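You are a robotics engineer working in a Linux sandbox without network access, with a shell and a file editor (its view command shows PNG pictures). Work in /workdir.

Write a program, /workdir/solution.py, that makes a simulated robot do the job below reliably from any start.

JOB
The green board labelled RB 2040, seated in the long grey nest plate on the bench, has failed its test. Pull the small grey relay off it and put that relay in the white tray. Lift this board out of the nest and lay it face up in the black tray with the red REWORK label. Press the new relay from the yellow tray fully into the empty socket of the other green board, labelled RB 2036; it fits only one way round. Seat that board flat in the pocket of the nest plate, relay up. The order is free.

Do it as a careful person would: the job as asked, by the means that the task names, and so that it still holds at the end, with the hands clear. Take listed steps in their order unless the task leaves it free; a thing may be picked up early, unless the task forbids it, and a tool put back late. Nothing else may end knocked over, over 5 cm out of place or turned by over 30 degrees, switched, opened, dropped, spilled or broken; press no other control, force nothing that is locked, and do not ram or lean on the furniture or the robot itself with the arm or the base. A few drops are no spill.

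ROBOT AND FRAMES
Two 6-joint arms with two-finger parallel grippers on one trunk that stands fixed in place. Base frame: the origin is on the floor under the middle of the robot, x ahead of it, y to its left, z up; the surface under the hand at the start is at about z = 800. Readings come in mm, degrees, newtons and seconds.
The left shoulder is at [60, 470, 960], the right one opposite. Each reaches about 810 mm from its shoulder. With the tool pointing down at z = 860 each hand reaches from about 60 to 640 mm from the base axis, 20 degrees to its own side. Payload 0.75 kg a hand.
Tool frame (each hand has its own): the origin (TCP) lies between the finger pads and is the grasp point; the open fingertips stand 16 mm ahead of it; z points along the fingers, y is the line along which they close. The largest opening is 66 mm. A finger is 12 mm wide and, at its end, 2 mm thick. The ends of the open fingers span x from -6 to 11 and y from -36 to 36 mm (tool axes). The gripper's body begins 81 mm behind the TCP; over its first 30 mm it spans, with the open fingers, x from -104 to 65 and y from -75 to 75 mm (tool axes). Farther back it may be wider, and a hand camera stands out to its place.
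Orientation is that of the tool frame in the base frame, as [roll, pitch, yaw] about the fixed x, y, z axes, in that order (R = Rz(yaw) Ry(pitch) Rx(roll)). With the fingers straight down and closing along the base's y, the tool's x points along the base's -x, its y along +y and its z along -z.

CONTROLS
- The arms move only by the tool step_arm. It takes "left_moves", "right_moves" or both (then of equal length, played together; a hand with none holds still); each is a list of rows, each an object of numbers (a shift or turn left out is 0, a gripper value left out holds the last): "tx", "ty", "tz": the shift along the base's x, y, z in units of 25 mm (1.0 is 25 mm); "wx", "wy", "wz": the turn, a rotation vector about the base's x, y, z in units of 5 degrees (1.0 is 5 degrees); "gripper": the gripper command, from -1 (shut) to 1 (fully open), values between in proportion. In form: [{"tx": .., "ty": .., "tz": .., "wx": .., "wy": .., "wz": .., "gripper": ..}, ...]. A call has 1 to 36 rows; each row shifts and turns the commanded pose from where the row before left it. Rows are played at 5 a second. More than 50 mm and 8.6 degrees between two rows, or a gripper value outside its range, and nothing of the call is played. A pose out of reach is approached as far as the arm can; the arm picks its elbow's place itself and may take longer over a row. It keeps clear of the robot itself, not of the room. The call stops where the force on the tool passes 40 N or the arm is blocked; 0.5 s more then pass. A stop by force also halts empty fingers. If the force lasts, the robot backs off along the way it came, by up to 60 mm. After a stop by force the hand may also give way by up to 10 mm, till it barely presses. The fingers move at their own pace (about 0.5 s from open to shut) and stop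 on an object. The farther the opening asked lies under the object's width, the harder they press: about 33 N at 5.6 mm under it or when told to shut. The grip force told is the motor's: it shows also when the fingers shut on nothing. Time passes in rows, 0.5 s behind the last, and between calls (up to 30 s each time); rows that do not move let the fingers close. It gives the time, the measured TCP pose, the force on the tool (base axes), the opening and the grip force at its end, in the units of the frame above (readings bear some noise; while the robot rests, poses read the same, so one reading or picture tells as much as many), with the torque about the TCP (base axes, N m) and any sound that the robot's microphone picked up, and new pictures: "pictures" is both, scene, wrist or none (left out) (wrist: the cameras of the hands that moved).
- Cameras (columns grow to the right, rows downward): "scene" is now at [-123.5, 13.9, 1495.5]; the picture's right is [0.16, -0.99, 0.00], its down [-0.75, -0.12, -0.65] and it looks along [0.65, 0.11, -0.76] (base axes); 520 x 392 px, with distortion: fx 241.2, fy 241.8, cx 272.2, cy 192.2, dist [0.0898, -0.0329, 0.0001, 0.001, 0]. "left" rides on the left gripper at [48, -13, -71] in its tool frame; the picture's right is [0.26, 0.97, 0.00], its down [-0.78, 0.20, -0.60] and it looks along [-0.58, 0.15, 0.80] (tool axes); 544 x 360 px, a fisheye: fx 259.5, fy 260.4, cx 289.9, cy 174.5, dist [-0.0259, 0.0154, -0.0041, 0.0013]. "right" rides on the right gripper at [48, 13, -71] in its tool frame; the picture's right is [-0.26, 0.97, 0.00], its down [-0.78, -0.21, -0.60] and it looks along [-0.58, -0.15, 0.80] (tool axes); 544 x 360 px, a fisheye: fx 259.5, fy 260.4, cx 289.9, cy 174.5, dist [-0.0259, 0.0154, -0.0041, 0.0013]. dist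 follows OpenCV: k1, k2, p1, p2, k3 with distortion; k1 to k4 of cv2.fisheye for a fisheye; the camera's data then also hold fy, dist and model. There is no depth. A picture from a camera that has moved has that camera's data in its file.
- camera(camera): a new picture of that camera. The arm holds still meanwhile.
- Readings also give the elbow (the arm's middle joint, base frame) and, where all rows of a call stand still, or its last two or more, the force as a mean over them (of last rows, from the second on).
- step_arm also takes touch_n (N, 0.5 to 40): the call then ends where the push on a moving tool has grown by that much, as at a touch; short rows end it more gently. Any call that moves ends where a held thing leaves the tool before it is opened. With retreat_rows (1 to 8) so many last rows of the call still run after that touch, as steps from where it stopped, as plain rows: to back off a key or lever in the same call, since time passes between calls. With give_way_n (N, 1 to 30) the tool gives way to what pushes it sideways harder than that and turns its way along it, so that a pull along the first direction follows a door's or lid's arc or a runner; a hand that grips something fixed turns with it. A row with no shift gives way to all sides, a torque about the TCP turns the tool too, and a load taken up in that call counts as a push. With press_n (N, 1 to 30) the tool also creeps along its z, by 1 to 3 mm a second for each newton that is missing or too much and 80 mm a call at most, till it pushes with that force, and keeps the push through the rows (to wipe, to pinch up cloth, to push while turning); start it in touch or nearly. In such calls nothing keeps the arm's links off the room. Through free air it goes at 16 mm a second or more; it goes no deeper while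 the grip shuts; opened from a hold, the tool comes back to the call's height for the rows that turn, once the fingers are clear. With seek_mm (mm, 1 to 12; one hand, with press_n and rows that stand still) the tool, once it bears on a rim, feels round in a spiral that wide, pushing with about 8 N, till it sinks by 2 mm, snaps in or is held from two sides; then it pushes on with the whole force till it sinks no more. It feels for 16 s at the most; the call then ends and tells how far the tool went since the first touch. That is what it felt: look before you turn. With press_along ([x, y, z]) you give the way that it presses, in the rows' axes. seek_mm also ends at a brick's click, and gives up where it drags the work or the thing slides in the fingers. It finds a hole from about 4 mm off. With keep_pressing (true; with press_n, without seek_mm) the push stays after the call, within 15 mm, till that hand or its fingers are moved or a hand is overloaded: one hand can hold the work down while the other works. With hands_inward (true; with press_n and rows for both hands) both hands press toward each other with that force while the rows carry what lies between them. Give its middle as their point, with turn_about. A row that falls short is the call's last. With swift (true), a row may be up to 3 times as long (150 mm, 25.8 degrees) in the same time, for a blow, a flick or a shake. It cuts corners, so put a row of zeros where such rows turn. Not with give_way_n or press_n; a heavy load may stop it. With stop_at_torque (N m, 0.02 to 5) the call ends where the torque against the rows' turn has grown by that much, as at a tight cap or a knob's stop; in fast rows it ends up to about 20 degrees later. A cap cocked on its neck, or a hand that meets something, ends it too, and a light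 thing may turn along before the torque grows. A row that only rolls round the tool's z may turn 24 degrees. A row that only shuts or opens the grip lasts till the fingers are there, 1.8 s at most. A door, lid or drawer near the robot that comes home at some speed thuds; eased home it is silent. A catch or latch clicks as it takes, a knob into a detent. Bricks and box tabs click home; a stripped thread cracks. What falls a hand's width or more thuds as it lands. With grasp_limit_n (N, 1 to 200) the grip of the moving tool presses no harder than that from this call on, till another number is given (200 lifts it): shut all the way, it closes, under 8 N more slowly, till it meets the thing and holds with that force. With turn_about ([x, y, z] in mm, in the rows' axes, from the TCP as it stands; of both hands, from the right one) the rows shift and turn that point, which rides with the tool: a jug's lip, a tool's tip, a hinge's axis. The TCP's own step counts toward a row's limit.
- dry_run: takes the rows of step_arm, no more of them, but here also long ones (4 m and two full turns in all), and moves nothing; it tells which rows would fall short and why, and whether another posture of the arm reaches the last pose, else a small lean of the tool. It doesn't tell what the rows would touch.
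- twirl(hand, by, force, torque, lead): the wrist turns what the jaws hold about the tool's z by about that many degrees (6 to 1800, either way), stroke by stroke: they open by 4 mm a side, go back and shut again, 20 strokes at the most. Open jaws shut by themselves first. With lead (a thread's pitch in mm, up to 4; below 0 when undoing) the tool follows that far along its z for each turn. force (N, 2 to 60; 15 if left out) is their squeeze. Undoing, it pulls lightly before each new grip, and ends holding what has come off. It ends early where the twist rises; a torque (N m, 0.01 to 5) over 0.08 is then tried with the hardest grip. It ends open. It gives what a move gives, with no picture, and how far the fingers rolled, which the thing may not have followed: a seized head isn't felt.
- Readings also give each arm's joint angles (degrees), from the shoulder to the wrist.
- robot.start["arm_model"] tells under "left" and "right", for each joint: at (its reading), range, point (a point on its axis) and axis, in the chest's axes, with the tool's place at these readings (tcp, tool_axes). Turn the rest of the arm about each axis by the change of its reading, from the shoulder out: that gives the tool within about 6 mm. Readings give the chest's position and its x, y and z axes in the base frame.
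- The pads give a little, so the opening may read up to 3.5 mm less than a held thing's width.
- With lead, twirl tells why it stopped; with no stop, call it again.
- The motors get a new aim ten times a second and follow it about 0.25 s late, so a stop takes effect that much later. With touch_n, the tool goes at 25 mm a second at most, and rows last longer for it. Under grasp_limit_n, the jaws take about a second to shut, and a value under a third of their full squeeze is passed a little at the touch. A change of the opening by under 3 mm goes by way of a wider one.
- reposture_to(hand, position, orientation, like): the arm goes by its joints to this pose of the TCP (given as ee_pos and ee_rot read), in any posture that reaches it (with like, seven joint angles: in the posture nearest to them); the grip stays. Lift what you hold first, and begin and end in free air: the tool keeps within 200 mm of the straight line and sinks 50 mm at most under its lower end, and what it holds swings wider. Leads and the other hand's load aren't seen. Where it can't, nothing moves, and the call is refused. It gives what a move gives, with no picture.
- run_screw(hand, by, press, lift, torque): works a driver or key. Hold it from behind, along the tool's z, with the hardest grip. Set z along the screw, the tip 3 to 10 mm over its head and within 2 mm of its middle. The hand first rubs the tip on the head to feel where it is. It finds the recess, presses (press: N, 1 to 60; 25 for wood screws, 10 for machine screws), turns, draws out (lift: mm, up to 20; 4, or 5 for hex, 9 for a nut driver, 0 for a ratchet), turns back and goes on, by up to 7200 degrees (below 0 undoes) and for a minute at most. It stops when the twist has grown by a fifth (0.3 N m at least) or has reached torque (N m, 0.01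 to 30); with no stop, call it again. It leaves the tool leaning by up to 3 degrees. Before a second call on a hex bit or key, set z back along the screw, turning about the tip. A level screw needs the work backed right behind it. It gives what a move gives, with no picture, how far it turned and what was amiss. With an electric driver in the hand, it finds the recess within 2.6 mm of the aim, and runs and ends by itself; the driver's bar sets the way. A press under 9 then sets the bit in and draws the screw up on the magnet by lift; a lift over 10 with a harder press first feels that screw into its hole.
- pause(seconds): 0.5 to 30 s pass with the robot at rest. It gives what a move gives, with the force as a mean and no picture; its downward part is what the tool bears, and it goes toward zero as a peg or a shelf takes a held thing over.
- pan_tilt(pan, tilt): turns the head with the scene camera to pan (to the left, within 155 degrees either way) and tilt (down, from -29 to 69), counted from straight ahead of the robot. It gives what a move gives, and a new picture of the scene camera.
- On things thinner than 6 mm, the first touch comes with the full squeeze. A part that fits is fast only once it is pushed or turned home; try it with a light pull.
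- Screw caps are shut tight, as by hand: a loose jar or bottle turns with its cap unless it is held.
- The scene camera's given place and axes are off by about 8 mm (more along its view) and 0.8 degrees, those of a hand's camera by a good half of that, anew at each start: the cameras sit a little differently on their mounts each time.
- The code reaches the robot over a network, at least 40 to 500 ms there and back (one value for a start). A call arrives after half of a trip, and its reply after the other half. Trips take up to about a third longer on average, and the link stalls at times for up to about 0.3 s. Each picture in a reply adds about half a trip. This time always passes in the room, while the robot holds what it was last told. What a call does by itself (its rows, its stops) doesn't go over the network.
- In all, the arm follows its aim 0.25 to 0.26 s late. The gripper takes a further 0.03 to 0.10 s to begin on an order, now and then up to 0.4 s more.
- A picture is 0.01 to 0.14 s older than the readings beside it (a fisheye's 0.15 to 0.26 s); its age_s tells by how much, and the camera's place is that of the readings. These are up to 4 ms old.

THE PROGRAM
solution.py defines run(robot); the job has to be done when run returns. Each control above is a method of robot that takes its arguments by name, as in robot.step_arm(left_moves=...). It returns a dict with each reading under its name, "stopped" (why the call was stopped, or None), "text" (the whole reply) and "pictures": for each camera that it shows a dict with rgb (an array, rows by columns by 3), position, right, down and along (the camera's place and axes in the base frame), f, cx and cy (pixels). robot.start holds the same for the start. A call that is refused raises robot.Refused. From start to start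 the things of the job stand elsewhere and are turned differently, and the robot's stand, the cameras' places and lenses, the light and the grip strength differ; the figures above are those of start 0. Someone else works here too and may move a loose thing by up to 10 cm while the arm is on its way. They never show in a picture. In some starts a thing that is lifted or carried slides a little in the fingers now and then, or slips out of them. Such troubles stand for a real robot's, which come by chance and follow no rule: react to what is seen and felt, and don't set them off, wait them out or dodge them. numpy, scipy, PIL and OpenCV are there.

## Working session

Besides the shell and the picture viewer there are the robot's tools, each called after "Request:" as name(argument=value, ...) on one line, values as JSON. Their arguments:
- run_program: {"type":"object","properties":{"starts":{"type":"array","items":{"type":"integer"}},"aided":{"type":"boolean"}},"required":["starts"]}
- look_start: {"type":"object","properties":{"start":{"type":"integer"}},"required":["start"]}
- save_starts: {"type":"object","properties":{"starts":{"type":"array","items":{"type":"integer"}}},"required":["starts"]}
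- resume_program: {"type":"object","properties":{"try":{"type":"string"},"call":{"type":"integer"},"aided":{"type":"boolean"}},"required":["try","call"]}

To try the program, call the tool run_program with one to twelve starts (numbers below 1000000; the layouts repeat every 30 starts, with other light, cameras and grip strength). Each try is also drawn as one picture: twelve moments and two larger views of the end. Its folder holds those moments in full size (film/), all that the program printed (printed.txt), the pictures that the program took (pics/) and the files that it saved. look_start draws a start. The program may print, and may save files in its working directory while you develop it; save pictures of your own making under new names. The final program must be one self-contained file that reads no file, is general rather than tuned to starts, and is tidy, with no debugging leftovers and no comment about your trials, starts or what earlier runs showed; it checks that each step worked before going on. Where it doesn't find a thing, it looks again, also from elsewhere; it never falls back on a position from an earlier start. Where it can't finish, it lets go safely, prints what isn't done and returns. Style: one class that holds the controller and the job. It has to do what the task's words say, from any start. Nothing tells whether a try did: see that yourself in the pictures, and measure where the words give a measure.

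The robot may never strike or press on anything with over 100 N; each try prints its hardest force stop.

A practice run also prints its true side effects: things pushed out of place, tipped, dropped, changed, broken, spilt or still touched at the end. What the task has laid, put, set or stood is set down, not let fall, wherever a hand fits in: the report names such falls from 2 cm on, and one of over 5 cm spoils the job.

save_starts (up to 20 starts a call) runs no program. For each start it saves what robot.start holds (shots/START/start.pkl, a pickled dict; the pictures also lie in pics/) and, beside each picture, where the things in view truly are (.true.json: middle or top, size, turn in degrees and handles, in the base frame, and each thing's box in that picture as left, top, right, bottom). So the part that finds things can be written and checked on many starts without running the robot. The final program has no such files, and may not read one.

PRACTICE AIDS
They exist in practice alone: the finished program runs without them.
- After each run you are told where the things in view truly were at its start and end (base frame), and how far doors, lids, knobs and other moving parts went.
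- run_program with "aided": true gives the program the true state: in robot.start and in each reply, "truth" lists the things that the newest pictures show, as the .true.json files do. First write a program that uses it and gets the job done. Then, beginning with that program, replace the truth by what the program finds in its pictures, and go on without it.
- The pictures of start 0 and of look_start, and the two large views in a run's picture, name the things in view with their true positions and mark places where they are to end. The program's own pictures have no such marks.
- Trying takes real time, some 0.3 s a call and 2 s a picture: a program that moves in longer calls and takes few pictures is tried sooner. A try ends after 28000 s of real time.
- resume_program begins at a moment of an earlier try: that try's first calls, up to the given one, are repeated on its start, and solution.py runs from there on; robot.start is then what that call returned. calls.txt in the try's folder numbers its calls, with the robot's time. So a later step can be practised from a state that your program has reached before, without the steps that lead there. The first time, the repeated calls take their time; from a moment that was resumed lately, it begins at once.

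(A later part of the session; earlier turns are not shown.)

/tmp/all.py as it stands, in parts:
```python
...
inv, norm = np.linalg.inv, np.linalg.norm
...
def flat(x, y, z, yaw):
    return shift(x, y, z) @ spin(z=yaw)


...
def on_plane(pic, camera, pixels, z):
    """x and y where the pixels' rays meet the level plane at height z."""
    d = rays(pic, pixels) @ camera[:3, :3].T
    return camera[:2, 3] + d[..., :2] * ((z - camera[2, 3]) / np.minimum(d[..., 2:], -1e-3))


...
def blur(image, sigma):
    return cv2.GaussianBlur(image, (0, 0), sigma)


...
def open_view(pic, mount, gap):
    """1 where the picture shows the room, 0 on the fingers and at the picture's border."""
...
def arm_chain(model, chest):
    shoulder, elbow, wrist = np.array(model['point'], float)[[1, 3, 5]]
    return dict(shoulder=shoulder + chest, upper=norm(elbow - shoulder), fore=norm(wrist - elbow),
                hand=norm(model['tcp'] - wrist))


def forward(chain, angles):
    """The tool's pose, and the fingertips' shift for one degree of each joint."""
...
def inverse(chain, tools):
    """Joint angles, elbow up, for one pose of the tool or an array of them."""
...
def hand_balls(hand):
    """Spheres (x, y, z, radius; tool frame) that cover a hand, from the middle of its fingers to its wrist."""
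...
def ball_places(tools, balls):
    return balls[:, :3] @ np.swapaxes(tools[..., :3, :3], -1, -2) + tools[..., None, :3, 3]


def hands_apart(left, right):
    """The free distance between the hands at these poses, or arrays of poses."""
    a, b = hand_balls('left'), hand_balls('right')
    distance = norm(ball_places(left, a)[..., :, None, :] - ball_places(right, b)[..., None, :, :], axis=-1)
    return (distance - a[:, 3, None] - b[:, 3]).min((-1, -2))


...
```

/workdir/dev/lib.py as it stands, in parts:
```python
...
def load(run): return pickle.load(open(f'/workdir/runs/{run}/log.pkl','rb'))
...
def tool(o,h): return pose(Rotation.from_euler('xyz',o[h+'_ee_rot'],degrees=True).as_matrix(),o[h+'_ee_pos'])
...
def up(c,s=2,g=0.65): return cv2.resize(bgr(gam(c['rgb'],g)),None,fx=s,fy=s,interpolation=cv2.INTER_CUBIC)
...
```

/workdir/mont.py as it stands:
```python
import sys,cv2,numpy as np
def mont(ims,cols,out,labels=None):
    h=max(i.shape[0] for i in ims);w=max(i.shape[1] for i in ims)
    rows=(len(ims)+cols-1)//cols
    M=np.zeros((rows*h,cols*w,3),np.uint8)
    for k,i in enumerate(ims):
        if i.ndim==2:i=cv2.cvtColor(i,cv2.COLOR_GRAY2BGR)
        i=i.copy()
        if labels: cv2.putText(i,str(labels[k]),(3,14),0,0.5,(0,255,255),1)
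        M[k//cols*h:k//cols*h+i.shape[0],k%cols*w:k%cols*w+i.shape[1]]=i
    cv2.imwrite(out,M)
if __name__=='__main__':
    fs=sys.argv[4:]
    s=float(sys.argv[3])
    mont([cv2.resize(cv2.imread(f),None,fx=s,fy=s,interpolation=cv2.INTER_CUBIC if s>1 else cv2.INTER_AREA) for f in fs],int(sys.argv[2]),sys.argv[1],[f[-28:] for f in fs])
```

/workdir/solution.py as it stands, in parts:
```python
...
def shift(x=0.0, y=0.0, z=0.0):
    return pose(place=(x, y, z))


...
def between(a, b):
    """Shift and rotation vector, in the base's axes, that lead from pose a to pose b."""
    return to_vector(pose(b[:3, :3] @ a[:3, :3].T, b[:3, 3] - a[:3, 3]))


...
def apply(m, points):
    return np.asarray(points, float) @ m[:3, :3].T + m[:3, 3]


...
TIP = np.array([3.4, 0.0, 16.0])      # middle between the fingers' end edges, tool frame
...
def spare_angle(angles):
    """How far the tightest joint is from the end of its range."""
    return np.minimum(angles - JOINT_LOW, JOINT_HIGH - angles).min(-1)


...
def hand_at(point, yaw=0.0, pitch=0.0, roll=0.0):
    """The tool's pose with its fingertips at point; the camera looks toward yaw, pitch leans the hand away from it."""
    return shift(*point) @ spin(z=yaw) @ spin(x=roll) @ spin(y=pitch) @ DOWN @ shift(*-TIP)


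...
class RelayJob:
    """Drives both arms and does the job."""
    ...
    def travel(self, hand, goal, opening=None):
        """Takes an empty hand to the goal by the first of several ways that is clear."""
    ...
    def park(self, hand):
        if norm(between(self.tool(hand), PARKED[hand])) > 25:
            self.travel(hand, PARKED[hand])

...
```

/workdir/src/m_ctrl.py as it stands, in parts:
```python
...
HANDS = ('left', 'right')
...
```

View /workdir/runs/012_start19/film.png

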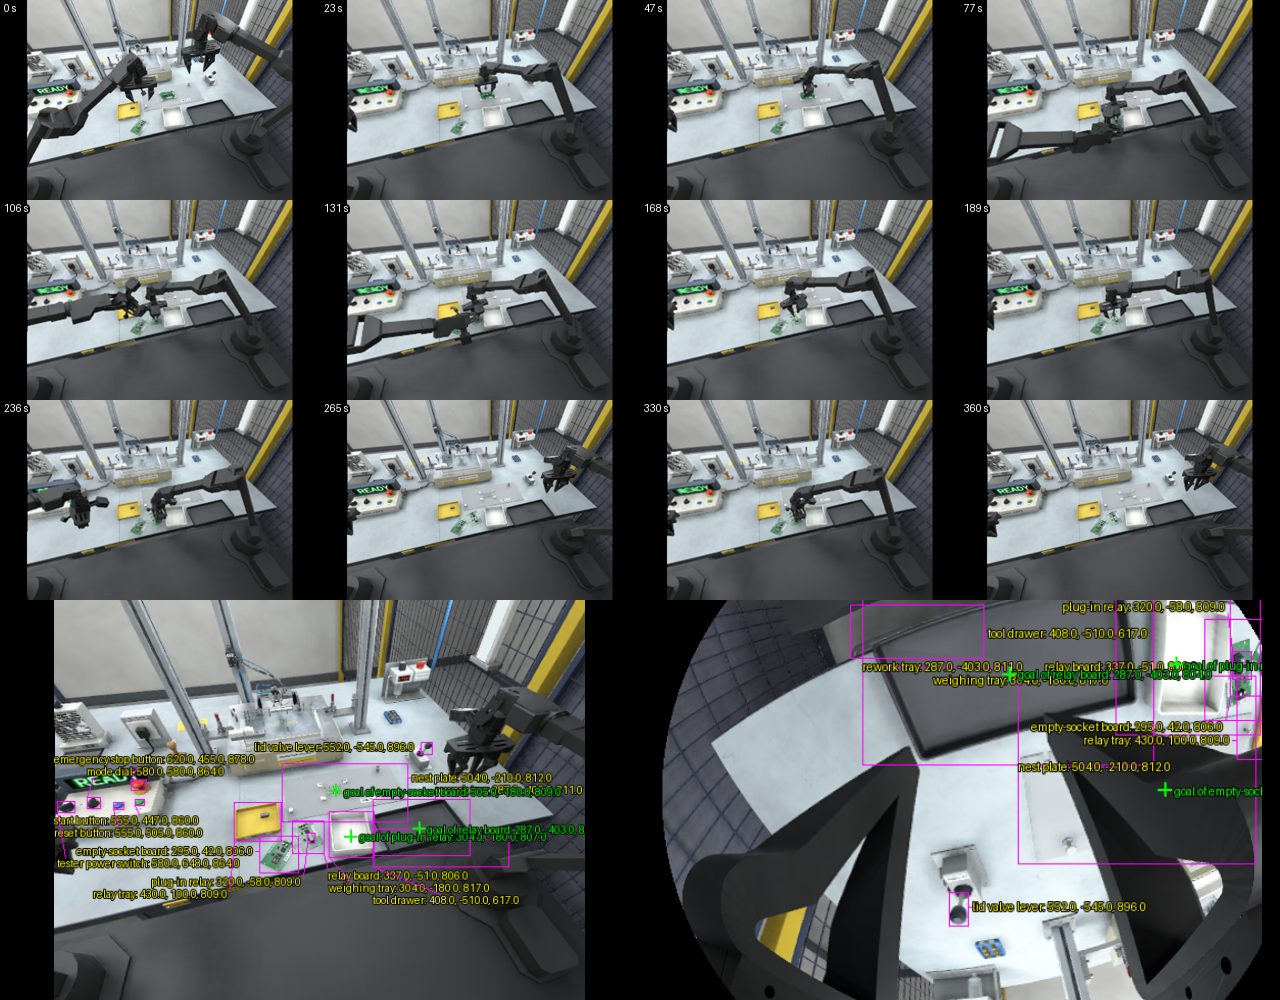

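```bash
cd /workdir/dev && grep -n "NOTE\|STOP" ../runs/012_start19/dbg.txt | cut -c1-250; cat > t_a.py <<'E'
from lib import *
L=load('012_start19');last=None
for i,o in enumerate(L):
    for t in o.get('truth') or []:
        if t['name']=='nest plate' and (t['centre'],t['yaw'])!=last: last=(t['centre'],t['yaw']);print(i,last,o.get('stack',[])[-5:])
    if i in(38,39,40) or any('reach' in k for k in o):
        st=pickle.loads(o['state']);print(i,o['left_joint angles'],inverse(st['chain']['left'],tool(o,'left')),'cmd',inverse(st['chain']['left'],st['command']['left']),len(o['kw'].get('left_moves',[])),'apart',hands_apart(tool(o,'left'),tool(o,'right'))) if 'left_ee_pos' in o else 0
E
python t_a.py
```

```text
58:40 STOP stopped in row 36 (right hand): the arm was blocked (hand on the other arm); the commanded pose is now the measured one ['remove_old_relay', 'pull_relay', 'travel', 'follow', 'send']
107:72 NOTE left hand out of reach, approached as far as the arm can row 7 (row 7: the arm would meet the robot's body; short by 4.0 mm and 0.0 degrees)
108:73 NOTE left hand out of reach, approached as far as the arm can row 1 (row 1: the arm would meet the robot's body; short by 10.0 mm and 1.0 degrees)
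144:103 NOTE left hand out of reach, approached as far as the arm can row 8 (row 8: the arm would meet the robot's body; short by 5.0 mm and 0.0 degrees)
145:104 NOTE left hand out of reach, approached as far as the arm can row 1 (row 1: the arm would meet the robot's body; short by 11.0 mm and 1.0 degrees)
0 ([500.0, -210.0, 812.0], 90.0) []
39 [8.3, -29.4, 0.0, 124.6, 1.7, 84.0, 4.5] [ -8.33 -18.15 113.46  -1.65  83.95  -4.55] cmd [-79.42  45.7   78.62  53.65  44.67  82.06] 36 apart 397.86072107597823
40 [77.2, 29.8, 0.0, 88.2, -42.9, 61.3, -75.2] [-77.2   41.02  76.94  42.8   61.37  75.21] cmd [-79.42  45.7   78.62  53.65  44.67  82.06] 36 apart 12.673033146366286
44 ([502.0, -210.0, 812.0], 90.0) ['run', 'work', 'make_safe', 'push', 'send']
45 ([504.0, -210.0, 812.0], 89.0) ['make_safe', 'carry', 'move', 'follow', 'send']
72 [76.6, 34.5, 0.0, 95.3, -55.1, 33.9, -87.4] [-76.66  45.68  84.08  55.08  33.95  87.39] cmd [-76.77  48.5   81.91  59.25  34.46  83.64] 13 apart 28.241487805192975
73 [76.6, 34.5, 0.0, 95.2, -55.1, 34.0, -87.4] [-76.66  45.72  83.99  55.03  33.97  87.46] cmd [-76.79  48.5   81.91  59.25  34.46  83.64] 12 apart 28.049142825949993
103 [77.4, 34.6, 0.0, 95.1, -60.2, 34.9, -82.3] [-77.38  45.83  83.8   60.02  34.96  82.37] cmd [-76.2   46.4   82.98  59.41  33.6   83.85] 14 apart 25.572353864701952
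104 [77.3, 34.6, 0.0, 95.0, -60.2, 34.9, -82.3] [-77.37  45.84  83.83  60.26  34.85  82.17] cmd [-76.2   46.4   82.98  59.33  33.6   83.85] 13 apart 25.222957318654274
```

```bash
cd /workdir/dev && cat > t_nest.py <<'E'
from lib import *
L=load('011_start9')
ims=[up(L[i]['pictures']['right'],5,1.0)[0:650,x*5:x*5+1300] for i,x in ((26,140),(29,185))]
mont(ims,1,'../view/a.png')
E
python t_nest.py
```

```text
(no output)
```

View /workdir/view/a.png

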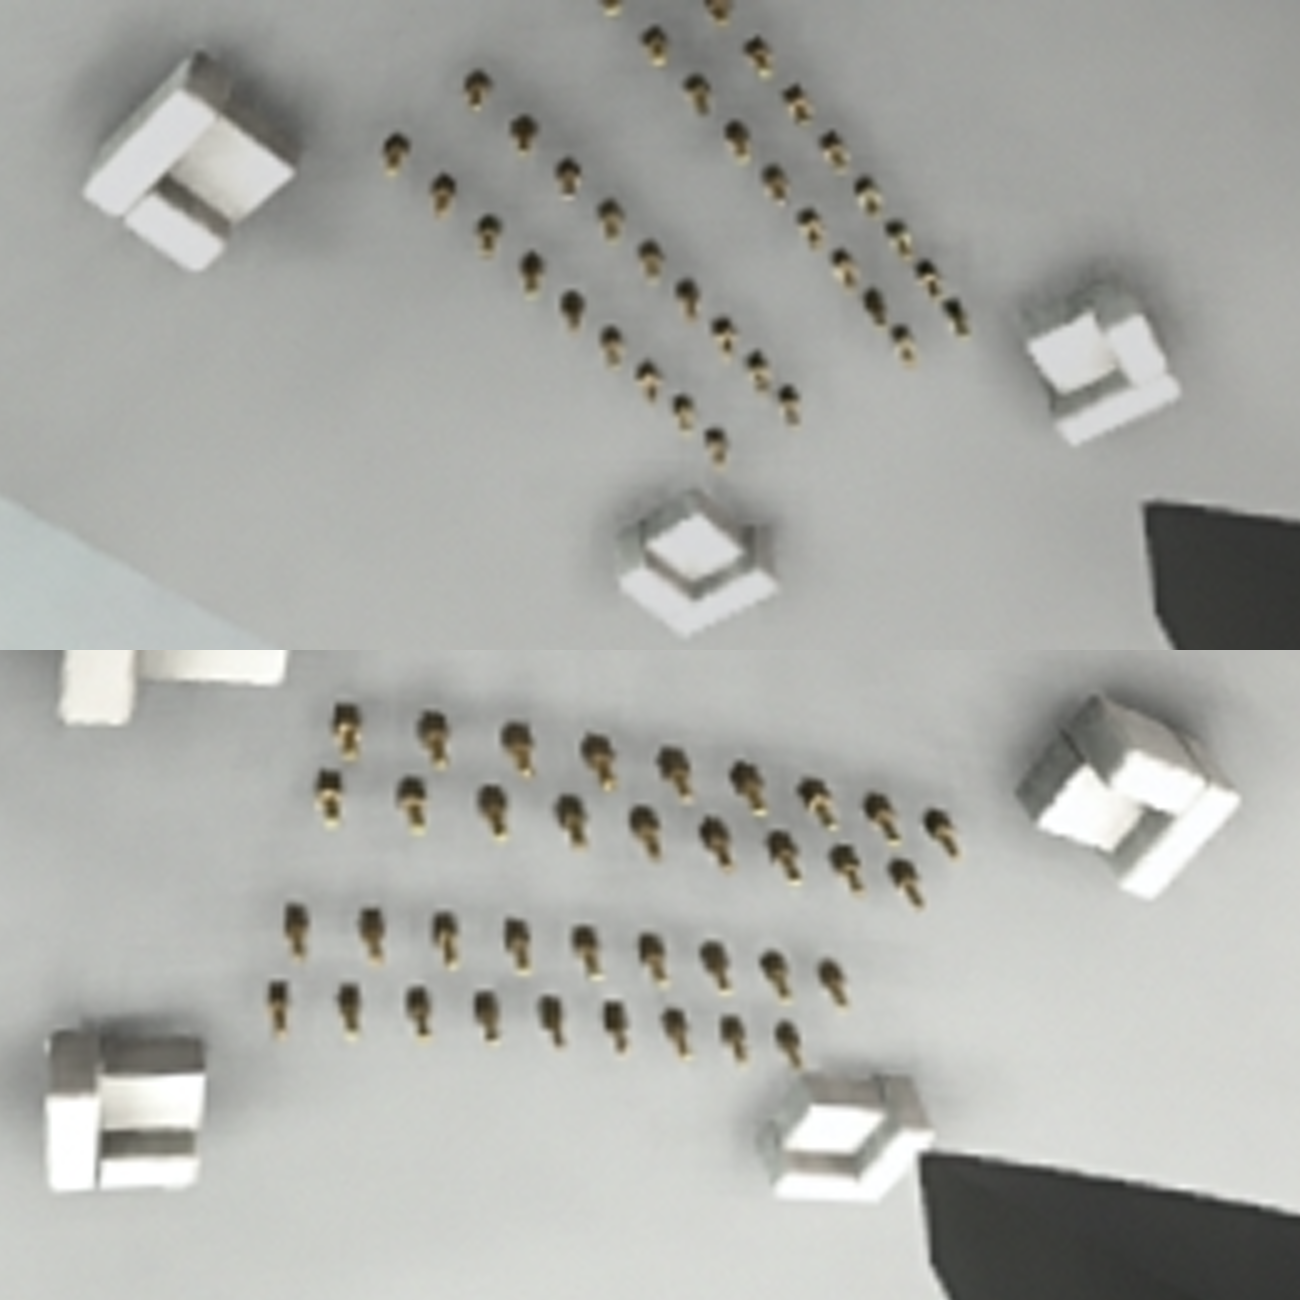

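```bash
cd /workdir/dev && cat > t_nest.py <<'E'
from lib import *
def dark(pic):
    light=-np.log(pic['rgb'][...,2].astype(np.float32)+40)
    r=blur(light,1.8)-blur(light,3.6)
    j,i=np.nonzero((r==cv2.dilate(r,np.ones((5,5))))&(r>0.05)&(pic['open']>0))
    dx, dy = (r[j, i + 1] - r[j, i - 1]) / 2, (r[j + 1, i] - r[j - 1, i]) / 2
    xx, yy = r[j, i + 1] + r[j, i - 1] - 2 * r[j, i], r[j + 1, i] + r[j - 1, i] - 2 * r[j, i]
    return np.c_[i-dx/xx,j-dy/yy],r[j,i]
for run,N in (('011_start9',flat(455,10,800,90)),('012_start19',flat(504.5,-181,800,90.2)),('012_start0',flat(495.5,113.4,800,90.2))):
  L=load(run)
  for k,o in enumerate(L):
    for h in HANDS:
      if h in o.get('pictures',{}) and k>0:
        st=o['state'];st=pickle.loads(st) if isinstance(st,bytes) else L[-1]['state']
        if h not in st['mount']: continue
        c=dict(o['pictures'][h]);prev=[p for p in L[:k] if h+'_ee_pos' in p][-1];ch=arm_chain(L[0]['arm_model'][h],np.array([0,0,960.]))
        C=forward(ch,inverse(ch,tool(prev,h))+st['offsets'][h])[0]@st['mount'][h];c['open']=open_view(c,st['mount'][h],prev[h+'_finger_gap'])
        d,r=dark(c);p=on_plane(c,inv(N)@C,d,6);m=(abs(p)<(46,27)).all(1)
        if m.sum()>25:
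            p=p[m];print(run,k,h,m.sum(),len(d),'resp',r[m].min(),r[m].max(),'dist',norm((inv(N)@C)[:3,3]))
            p=p[np.argsort(p[:,1])]
            for row in np.split(p,np.flatnonzero(np.diff(p[:,1])>4)+1): print('  y %.1f'%row[:,1].mean(),np.sort(row[:,0]).round(1))
E
python t_nest.py
```

```text
011_start9 6 left 52 266 resp 0.05146408 0.24191427 dist 156.48337728127433
  y -21.3 [-45.3 -22.4 -15.9 -12.5  10.3  13.9  14.9]
  y 4.5 [-45.4 -42.6 -41.7 -34.8 -34.6 -32.1 -32.  -31.8 -31.5 -27.1 -25.7 -23.6 -23.  -19.1 -18.8 -16.  -13.4  -9.5  -9.3   1.    1.8   2.3   4.1   6.3   8.2  11.4  12.9  13.5  16.3  20.   25.7  29.9  30.7
  32.8  33.3]
  y 23.8 [-35.2 -28.2 -26.7 -22.7 -22.1 -17.3   5.9   9.2  15.2  15.2]
011_start9 8 left 52 240 resp 0.051680088 0.23065376 dist 154.74938801153644
  y -19.3 [-39.5 -32.8 -23.9 -21.8 -14.7   6.2   6.2  12.9  13.   14.2  24.3  33.2]
  y 1.4 [-43.3 -42.9 -35.  -33.  -24.1 -23.9 -20.2 -10.8 -10.6   5.    9.9  10.7  12.4  18.2  18.4  21.8  25.6  26.8  27.   32.   32.1  32.4]
  y 18.6 [-28.8 -20.5 -11.8  -7.7  -0.5   2.5   4.4  24.   28.2  42.1]
  y 24.9 [-28.8 -17.2 -12.7  -3.6  -0.5   4.1   7.4  13.7]
011_start9 10 left 47 279 resp 0.050773144 0.23017883 dist 148.72659540218234
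  y -20.3 [-36.6 -28.2 -17.2   2.4   2.4   9.9  10.   10.9  39.9]
  y 2.3 [-43.9 -43.4 -43.2 -37.3 -37.  -21.4 -21.4 -15.6  -7.6  -1.9  -0.4   7.    8.5  16.4  17.6  18.1  23.   23.2  28.7  28.8  29.2]
  y 21.3 [-42.4 -31.9 -30.2 -24.2 -20.4 -16.2 -15.7 -10.4  -3.8  -0.6   1.7   3.3  11.2  22.   25.5  39.8  40.1]
011_start9 12 left 34 257 resp 0.05126047 0.27176237 dist 133.81425751803823
  y -18.5 [-28.  -20.4  -1.2   0.4   6.6   6.7]
  y -4.9 [-40.9 -34.7 -20.5 -12.2  -5.1   8.6  18.1  24.7  28.   30.7]
  y 7.3 [-41.1 -28.5 -18.   -3.9   2.6   8.1  26.2  27.4]
  y 21.8 [-18.6  -9.   -6.8  -3.4   0.3   8.8  20.2  37.9  38.9  40.7]
011_start9 15 left 30 228 resp 0.05031538 0.2548771 dist 127.09356784686993
  y -22.0 [ 2.3 14.7 44.1 44.1 44.1]
  y -5.0 [-18.   -4.   -4.   10.4  17.6  22.6  30.4  33.6  40.2  44. ]
  y 8.4 [-12.1  19.4  23.6  44.7  44.7]
  y 15.3 [44.9]
  y 22.3 [-4.9  1.3  4.7 16.7 34.2 36.6 44.5 44.5 44.8]
011_start9 17 left 33 300 resp 0.058448315 0.3383422 dist 164.17297003409016
  y -18.4 [-25.  -12.7  -5.    2.7   9.9  18.5  25.8  33.5]
  y -10.8 [-24.3]
  y -6.6 [-12.8  -5.5   2.   10.4  17.8  25.7  33.8]
  y 0.5 [-23.]
  y 5.1 [-23.5]
  y 11.4 [-24.6 -14.5  -6.8   1.6   9.6  17.3  25.1  33.6]
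  y 19.1 [-13.7  -6.2   1.5   9.4  17.3  25.4  33.3]
011_start9 26 right 34 275 resp 0.14643049 0.32845163 dist 160.5531122806391
  y -25.6 [-39.1]
  y -17.1 [-29.8 -22.  -14.3  -6.5   1.4   8.7  16.1  23.9  31.9]
  y -5.4 [-29.8 -21.9 -14.4  -6.8   1.1   8.8  16.3  23.9  31.6]
  y 12.0 [-22.  -14.4  -6.5   1.1   8.5  16.1  24.7  31.5]
  y 19.8 [-14.4  -7.    0.8   8.3  16.2  23.9  32.5]
011_start9 29 right 40 239 resp 0.051389217 0.37812042 dist 142.1268235251696
  y -25.6 [-45.2 -37.2  44. ]
  y -15.9 [-28.8 -21.  -13.4  -5.6   2.2   9.9  17.5  25.4  33.1]
  y -4.2 [-28.7 -21.  -13.5  -5.7   2.    9.7  17.5  25.1  33.1]
  y 13.3 [-28.8 -21.1 -13.3  -5.6   2.    9.6  17.5  25.1  32.8]
  y 21.3 [-42.1 -28.8 -21.1 -13.4  -5.7   2.    9.6  17.1  24.9  32.6]
012_start19 7 right 58 220 resp 0.052717686 0.2295003 dist 156.16481839699287
  y -23.8 [-27.3 -25.  -17.1 -12.8  -8.1  -3.6   1.1   5.5   8.5]
  y -12.5 [-44.3 -40.9 -31.5 -22.4 -20.2 -15.8 -13.5   8.2   8.2  13.5  13.6]
  y -0.3 [-40.3 -40.1 -31.4 -23.1 -10.   17.4  33. ]
  y 11.6 [-44.6 -40.4 -33.6 -31.6 -21.8 -15.8 -11.    1.6   2.6   7.   11.6  12.1  14.8  18.4  18.7  20.8  23.9  30.5  32.3]
  y 22.9 [-42.2 -32.7 -31.8 -27.8 -27.7 -25.2 -19.5   0.1   3.2   9.2  24.7  29. ]
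012_start19 9 right 65 184 resp 0.05054617 0.26916265 dist 157.51440930810725
  y -25.1 [-27.8 -19.1]
  y -16.5 [-43.2 -42.9 -29.8 -24.  -16.4  -9.4  10.9  14.   17.9]
  y -4.7 [-43.3 -37.  -36.9 -31.  -30.7 -24.8 -19.2 -12.5  -7.7   4.7   9.7  23.   29.3]
  y 11.4 [-44.  -43.8 -37.2 -29.9 -28.8 -25.2 -24.3 -20.6 -19.5 -15.9 -13.4 -10.7 -10.6  -6.8  -6.7  -3.8   4.    4.4   5.    9.2  10.4  15.1  15.9  23.   23.   28.3  31.6  33.   35.7  38.5]
  y 24.8 [-32.1 -26.4 -22.9 -19.6 -13.5  -8.    0.6   4.1   8.6  11.8  18. ]
012_start19 11 right 40 158 resp 0.05125761 0.18823528 dist 161.09469777845763
  y -22.0 [-30.5 -24.2 -21.4 -20.  -19.2 -12.8  -1.2   6.2   8.6  10.8  44.1  45.5]
  y 0.2 [-30.   -9.4   3.2  11.8  12.7  24.6  27.2  33.2  33.8]
  y 11.7 [-30.2 -20.4 -16.5 -10.1   3.1  16.7  23.1  40.   40.2]
  y 22.2 [-31.2 -26.5 -18.4   1.5   4.6  13.5  22.6  26.   30.3  33.6]
012_start19 13 right 26 153 resp 0.05158615 0.18083096 dist 141.2038846012938
  y -22.3 [-18.2]
  y -16.6 [-16.9  -7.2  11.5]
  y 5.6 [-3.6  5.5  5.8 11.3 11.6 11.8 19.9 25.7 31.2 38.6]
  y 20.0 [-8.1 -3.3  1.   5.   7.6 29.9]
  y 26.0 [-7.   1.4  5.   9.  12.6 19. ]
012_start19 15 right 53 161 resp 0.051080704 0.2903762 dist 108.80615696840341
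  y -8.3 [-26.8 -25.4 -24.1 -23.2 -22.4 -21.5 -19.4 -19.3 -17.9 -16.8 -16.7 -16.6 -11.1  -8.6  -2.8  -2.5  -2.5   7.5  10.9  11.   12.8  12.8  15.6  15.9  16.1  18.7  20.7  24.5  28.4  33.   36.6  43.6]
  y 10.5 [-19.   -3.3   7.1  21.1  33.1  42. ]
  y 21.5 [-14.4 -10.   -3.9   1.8   5.9   8.5  10.8  15.8]
  y 26.5 [-12.   -6.4  -4.4   2.4   6.2  10.6  13.9]
012_start0 7 left 51 214 resp 0.052063465 0.27225375 dist 172.15445822091493
  y -26.8 [-16.6]
  y -14.9 [-38.4 -13.4  29.9  45.6]
  y 2.2 [-38.6 -36.6 -35.7 -31.8 -31.2 -23.7 -22.  -17.5 -14.8 -14.1 -10.8  -4.   -1.5  -1.2  -0.6   4.1   7.9  13.2  13.6  16.8  19.8  20.7  23.1  24.9  27.1  28.2  44.7  45.2]
  y 18.7 [-40.2 -33.3 -27.7 -22.6 -19.5 -15.5 -14.2  -7.5  -7.   -3.6   0.8   4.   10.   45.4]
  y 26.3 [-34.3 -26.5 -18.  -10.4]
012_start0 9 left 43 245 resp 0.054062366 0.23842573 dist 158.91332746666788
  y -18.5 [-31.7 -23.  -18.6 -13.3   5.9  12.7  14.2]
  y 2.3 [-35.9 -35.1 -20.  -11.6 -11.3 -11.1  -2.9   1.4   7.1   7.7   9.5  14.5  17.3  18.1  24.1  24.7  30.5  30.7  30.8]
  y 22.5 [-38.3 -29.4 -28.3 -21.  -18.  -13.9 -13.5  -8.6  -5.1  -2.1  -1.8   1.2   4.    5.5  12.   21.8  26.1]
012_start0 11 left 51 179 resp 0.0513649 0.24383736 dist 159.56736767377274
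  y -17.6 [-31.  -22.1 -20.1 -16.1 -11.9   7.3  42.2  44. ]
  y 10.5 [-45.8 -42.7 -42.6 -42.6 -42.5 -40.3 -40.1 -32.  -31.2 -30.4 -29.8 -27.  -26.6 -22.  -19.1 -17.7 -14.8 -11.2 -10.   -5.5   0.5   0.7   0.8   3.6   3.7   7.4   8.4   9.1  12.6  13.6  17.1  19.   19.
  22.   22.1  24.5  25.   25.5  26.9  28.7  28.7  34.5  35.2]
012_start0 14 left 55 246 resp 0.051365852 0.27587843 dist 140.38283928220432
  y -3.6 [-44.3 -44.2 -44.1 -43.9 -41.  -40.2 -39.8 -35.2 -34.6 -30.8 -30.7 -30.5 -30.2 -29.  -26.6 -21.8 -21.4 -19.5 -19.  -16.1 -12.   -9.4  -8.9  -8.8   1.6   2.4   2.4   2.7   4.7   4.7   7.7   7.9   8.4
   9.1  11.6  12.3  12.4  12.6  14.7  15.4  15.7  21.7  21.9  22.7  23.5  25.4  26.4  28.5  29.5  30.3  30.5  33.6  33.6  34.6  44.1]
012_start0 16 left 76 267 resp 0.054281235 0.3347149 dist 115.64257927059015
  y -6.6 [-45.  -42.9 -41.3 -38.8 -38.3 -35.1 -33.6 -33.6 -30.4 -29.6 -22.7 -22.5 -20.  -19.5 -18.6 -15.2 -13.8 -10.2  -9.    2.    2.5   3.8   6.1   8.3   8.8   9.3  15.6  19.7  22.5  22.6  24.6  26.4  28.9
  29.4  30.7  36.5  37.7]
  y 15.1 [-45.9 -31.7 -31.  -27.1 -22.8 -18.5 -13.3  -6.   -2.7   1.7   4.8   6.1   8.9  12.4  27.6  31.2]
  y 23.8 [-34.4 -28.9 -25.8 -22.6 -22.1 -19.6 -17.1 -13.7 -13.7 -11.  -10.4  -8.2  -8.2  -2.2  -1.8   2.5   2.5   5.6   6.7  10.2  10.2  15.3  15.3]
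```

```bash
cd /workdir && cat > dev/e10r.py <<'E'
def run(robot):
    j=RelayJob(robot);rng=np.random.default_rng(0);out=[]
    j.travel('left',hand_at([330,330,1000],-60,-20));j.park('right')
    for R in (hand_at([360,-60,900],180,-16),hand_at([360,-60,900],90,-32),hand_at([360,-60,900],-60,25),hand_at([360,-60,900],0,0)):
        j.travel('right',R);n=0
        while n<90:
            G=hand_at(apply(R,TIP)+rng.uniform((-60,-20,-20),(60,20,50)),rng.uniform(-180,180),rng.uniform(-45,45))
            S=shift(y=190)@G
            if min(spare_angle(inverse(j.chain['left'],shift(y=y)@G)) for y in (30,100,190))<10 or hands_apart(S,R)<70 or hands_apart(shift(y=30)@G,R)>20: continue
            n+=1
            rows=[between(j.command['left'],S)]+[np.r_[0,-5.,0,0,0,0]]*35
            try: o=robot.dry_run(left_moves=[dict(zip(('tx','ty','tz','wx','wy','wz'),np.r_[s[:3]/25,s[3:]/5].tolist())) for s in rows])
            except robot.Refused as e: continue
            out.append((j.command['right'],j.read['right'],S,o['text']))
    pickle.dump(out,open('dry.pkl','wb'))
E
cat src/[a-y]_*.py dev/logwrap.py dev/e10r.py > solution.py
```

```text
(no output)
```

Request:
run_program(starts=[9], aided=true)

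```text
start 9: the program ran to its end; ended at 167 s after 368 calls; force stops 0; side effects: none; picture: runs/013_start9/film.png
truly, at the start (base frame, mm): relay board middle [455.0, 10.0, 816.0], turned 90.0 degrees; plug-in relay middle [451.0, 28.0, 820.0], turned 90.0 degrees; weighing tray middle [275.0, 10.0, 817.0], turned 90.0 degrees; rework tray top [285.0, -210.0, 804.0], turned 90.0 degrees; empty-socket board middle [276.0, 165.0, 806.0], turned 178.0 degrees; grey nest pocket top [455.0, 10.0, 809.0], turned 90.0 degrees; plug-in relay middle [400.0, 265.0, 810.0], turned 90.0 degrees; relay tray middle [385.0, 290.0, 809.0], turned 90.0 degrees; nest plate middle [455.0, -20.0, 812.0], turned 90.0 degrees; rework tray middle [285.0, -210.0, 811.0], turned 90.0 degrees; start button middle [555.0, 497.0, 860.0], slid to -0.0 (shut 0.0, open 4.0)
truly, at the end (base frame, mm): relay board middle [455.0, 10.0, 816.0], turned 90.0 degrees; plug-in relay middle [451.0, 28.0, 820.0], turned 90.0 degrees; weighing tray middle [275.0, 10.0, 817.0], turned 90.0 degrees; rework tray top [285.0, -210.0, 804.0], turned 90.0 degrees; empty-socket board middle [276.0, 165.0, 806.0], turned 178.0 degrees; grey nest pocket top [455.0, 10.0, 809.0], turned 90.0 degrees; nest plate middle [455.0, -20.0, 812.0], turned 90.0 degrees; rework tray middle [285.0, -210.0, 811.0], turned 90.0 degrees; relay tray middle [385.0, 290.0, 809.0], turned 90.0 degrees; plug-in relay middle [400.0, 265.0, 810.0], turned 90.0 degrees; emergency stop button middle [620.0, 505.0, 878.0], slid to 0.0 (shut 0.0, open 8.0)
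truly, parts that move: start button slides from 0 (shut) to 4 (open) mm: -0 at the start, -0 to -0 on the way, -0 at the end; reset button slides from 0 (shut) to 4 (open) mm: -0 at the start, -0 to -0 on the way, -0 at the end; emergency stop button slides from 0 (shut) to 8 (open) mm: 0 at the start, 0 to 0 on the way, 0 at the end; mode dial turns from 0 (shut) to 120 (open) degrees: 0 at the start, 0 to 0 on the way, 0 at the end; lid valve lever turns from -25 (shut) to 25 (open) degrees: -25 at the start, -25 to -25 on the way, -25 at the end; tool drawer slides from 0 (shut) to 380 (open) mm: 0 at the start, 0 to 0 on the way, 0 at the end
```

```bash
cd /workdir/dev && cat > t_dry.py <<'E'
from lib import *
import re
D=pickle.load(open('../runs/013_start9/dry.pkl','rb'));print(len(D),D[0][3][:500])
a,b=hand_balls('left'),hand_balls('right');res=[]
for R,Rr,S,t in D:
    m=re.search(r"row (\d+): the arm would meet",t)
    if not m or int(m[1])<3: continue
    G=shift(y=-5*(int(m[1])-2))@S
    d=norm(ball_places(G,a)[:,None]-ball_places(R,b),axis=-1)-a[:,3,None]-b[:,3];i,k=np.unravel_index(d.argmin(),d.shape);res.append((d.min(),a[i,:3],b[k,:3]))
res.sort(key=lambda r:-r[0]);print(len(res),np.percentile([r[0] for r in res],[0,10,50,90,100]))
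for r in res[:25]: print('%.0f'%r[0],r[1],r[2])
E
python t_dry.py
```

```text
360 left hand would fall short: row 31, 32, 33, 34, 35, 36 (row 31: the arm would meet the other arm; short by 3.0 mm and 0.0 degrees; no clear posture reaches the last pose from here; it does with the tool turned by [-12.0, -27.0, 7.0] degrees about the base axes)
156 [-40.12 -29.1   -9.44   0.36   6.02]
6 [   0    0 -160] [ -88  -10 -113]
6 [ -88   10 -113] [ -3  58 -90]
5 [   0    0 -160] [ -88   10 -113]
4 [   0    0 -160] [ -88  -10 -113]
3 [ -88  -10 -113] [   0    0 -160]
3 [ -88   10 -113] [   0    0 -160]
3 [ -88  -10 -113] [   0    0 -160]
2 [ -88  -10 -113] [   0    0 -160]
2 [ -88  -10 -113] [ -3 -58 -90]
2 [   0    0 -160] [ -88  -10 -113]
2 [ -88  -10 -113] [   0    0 -160]
2 [ -88  -10 -113] [   0    0 -160]
2 [ 51 -13 -81] [ -88   10 -113]
1 [ -88  -10 -113] [   0    0 -160]
1 [ -60   10 -122] [ -3  58 -90]
1 [ -88   10 -113] [ -3  58 -90]
-0 [ -88   10 -113] [   0    0 -160]
-0 [   0    0 -160] [ -88   10 -113]
-1 [ -88   10 -113] [   0    0 -160]
-1 [ -88   10 -113] [   0    0 -160]
-1 [ -3  20 -90] [ -88   10 -113]
-1 [ -88   10 -113] [   0    0 -160]
-1 [ -88  -10 -113] [   0    0 -160]
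-1 [ -88  -10 -113] [   0    0 -160]
-1 [ -88  -10 -113] [   0    0 -160]
```

```bash
cd /workdir && cat > dev/e10r.py <<'E'
def run(robot):
    import re
    j=RelayJob(robot);rng=np.random.default_rng(0);out=[]
    j.travel('left',hand_at([300,250,1000],-60,0));j.park('right');n=0;a=hand_balls('left')
    while n<70:
        S=hand_at((rng.uniform(60,290),rng.uniform(-50,250),900),rng.uniform(-180,180),rng.uniform(-45,45))
        if min(spare_angle(inverse(j.chain['left'],shift(z=-z)@S)) for z in (0,120))<10 or ball_places(S,a)[:,0].min()>170: continue
        n+=1
        rows=[between(j.command['left'],S)]+[np.r_[0,0,-4.,0,0,0]]*35
        o=robot.dry_run(left_moves=[dict(zip(('tx','ty','tz','wx','wy','wz'),np.r_[s[:3]/25,s[3:]/5].tolist())) for s in rows])
        m=re.search(r"row (\d+): the arm would meet the robot",o['text'])
        out.append((shift(z=-4*(int(m[1])-2 if m else 35))@S,int(m[1]) if m else 0))
    pickle.dump(out,open('dry.pkl','wb'))
E
cat src/[a-y]_*.py dev/logwrap.py dev/e10r.py > solution.py
```

```text
(no output)
```

Request:
run_program(starts=[9], aided=true)

```text
start 9: the program ran to its end; ended at 34 s after 72 calls; force stops 0; side effects: none; picture: runs/014_start9/film.png
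truly, at the start (base frame, mm): relay board middle [455.0, 10.0, 816.0], turned 90.0 degrees; plug-in relay middle [451.0, 28.0, 820.0], turned 90.0 degrees; weighing tray middle [275.0, 10.0, 817.0], turned 90.0 degrees; rework tray top [285.0, -210.0, 804.0], turned 90.0 degrees; empty-socket board middle [276.0, 165.0, 806.0], turned 178.0 degrees; grey nest pocket top [455.0, 10.0, 809.0], turned 90.0 degrees; plug-in relay middle [400.0, 265.0, 810.0], turned 90.0 degrees; relay tray middle [385.0, 290.0, 809.0], turned 90.0 degrees; nest plate middle [455.0, -20.0, 812.0], turned 90.0 degrees; rework tray middle [285.0, -210.0, 811.0], turned 90.0 degrees; start button middle [555.0, 497.0, 860.0], slid to -0.0 (shut 0.0, open 4.0)
truly, at the end (base frame, mm): relay board middle [455.0, 10.0, 816.0], turned 90.0 degrees; plug-in relay middle [451.0, 28.0, 820.0], turned 90.0 degrees; weighing tray middle [275.0, 10.0, 817.0], turned 90.0 degrees; rework tray top [285.0, -210.0, 804.0], turned 90.0 degrees; empty-socket board middle [276.0, 165.0, 806.0], turned 178.0 degrees; grey nest pocket top [455.0, 10.0, 809.0], turned 90.0 degrees; plug-in relay middle [400.0, 265.0, 810.0], turned 90.0 degrees; relay tray middle [385.0, 290.0, 809.0], turned 90.0 degrees; rework tray middle [285.0, -210.0, 811.0], turned 90.0 degrees; lid valve lever middle [552.0, -495.0, 896.0], turned to -25.0 degrees (shut -25.0, open 25.0); nest plate middle [455.0, -20.0, 812.0], turned 90.0 degrees; start button middle [555.0, 497.0, 860.0], slid to -0.0 (shut 0.0, open 4.0); reset button middle [555.0, 555.0, 860.0], slid to -0.0 (shut 0.0, open 4.0); emergency stop button middle [620.0, 505.0, 878.0], slid to 0.0 (shut 0.0, open 8.0); tool drawer middle [408.0, -460.0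, 617.0], slid to 0.0 (shut 0.0, open 380.0)
truly, parts that move: start button slides from 0 (shut) to 4 (open) mm: -0 at the start, -0 to -0 on the way, -0 at the end; reset button slides from 0 (shut) to 4 (open) mm: -0 at the start, -0 to -0 on the way, -0 at the end; emergency stop button slides from 0 (shut) to 8 (open) mm: 0 at the start, 0 to 0 on the way, 0 at the end; lid valve lever turns from -25 (shut) to 25 (open) degrees: -25 at the start, -25 to -25 on the way, -25 at the end; tool drawer slides from 0 (shut) to 380 (open) mm: 0 at the start, 0 to 0 on the way, 0 at the end
```

```bash
cd /workdir/dev && cat > t_dry.py <<'E'
from lib import *
D=pickle.load(open('../runs/014_start9/dry.pkl','rb'));a=np.r_[hand_balls('left'),[(3,33,12,5),(3,-33,12,5)]]
hit=np.array([G for G,m in D if m>1]);free=np.array([G for G,m in D if m==0]);print(len(hit),len(free),sum(m==1 for G,m in D))
def d(G,x,z):
    p=ball_places(G,a);return (np.hypot(np.maximum(p[...,0]-x,0),np.maximum(p[...,2]-z,0))-a[:,3]).min(-1)
r=sorted((np.mean(d(hit,x,z)**2)+np.mean(np.minimum(d(free,x,z),0)**2),x,z) for x in range(60,220,4) for z in range(780,900,4))
print(r[:3]);print(np.sort(d(hit,*r[0][1:])).round(),np.sort(d(free,*r[0][1:])).round())
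E
python t_dry.py
```

```text
70 0 0Traceback (most recent call last):
  File "/workdir/dev/t_dry.py", line 6, in <module>
    r=sorted((np.mean(d(hit,x,z)**2)+np.mean(np.minimum(d(free,x,z),0)**2),x,z) for x in range(60,220,4) for z in range(780,900,4))
  File "/workdir/dev/t_dry.py", line 6, in <genexpr>
    r=sorted((np.mean(d(hit,x,z)**2)+np.mean(np.minimum(d(free,x,z),0)**2),x,z) for x in range(60,220,4) for z in range(780,900,4))
                                                        ~^^^^^^^^^^
  File "/workdir/dev/t_dry.py", line 5, in d
    p=ball_places(G,a);return (np.hypot(np.maximum(p[...,0]-x,0),np.maximum(p[...,2]-z,0))-a[:,3]).min(-1)
  File "/tmp/all.py", line 558, in ball_places
    return balls[:, :3] @ np.swapaxes(tools[..., :3, :3], -1, -2) + tools[..., None, :3, 3]
                                      ~~~~~^^^^^^^^^^^^^
IndexError: too many indices for array: array is 1-dimensional, but 2 were indexed
```

```bash
cd /workdir/dev && cat > t_dry.py <<'E'
from lib import *
D=pickle.load(open('../runs/014_start9/dry.pkl','rb'));a=np.r_[hand_balls('left'),[(3,33,12,5),(3,-33,12,5)]]
hit=np.array([G for G,m in D if m>1])
def d(G,x,z):
    p=ball_places(G,a);return (np.hypot(np.maximum(p[...,0]-x,0),np.maximum(p[...,2]-z,0))-a[:,3]).min(-1)
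r=sorted((np.mean(d(hit,x,z)**2),x,z) for x in range(60,260,4) for z in range(780,900,2))
print(r[:3]);print(np.sort(d(hit,*r[0][1:])).round())
E
python t_dry.py
```

```text
[(np.float64(4.210440296455248), 184, 834), (np.float64(4.7752140690443445), 188, 834), (np.float64(5.509019337256626), 180, 834)]
[-5. -5. -5. -4. -3. -3. -3. -3. -3. -3. -3. -3. -3. -3. -3. -3. -2. -2. -0. -0. -0. -0. -0. -0. -0. -0.  0.  0.  0.  0.  0.  0.  0.  0.  1.  1.  1.  1.  1.  1.  1.  1.  1.  1.  1.  1.  1.  1.  1.
  1.  1.  1.  1.  1.  1.  1.  1.  1.  1.  1.  1.  1.  1.  1.  2.  2.  2.  2.  3.  5.]
```

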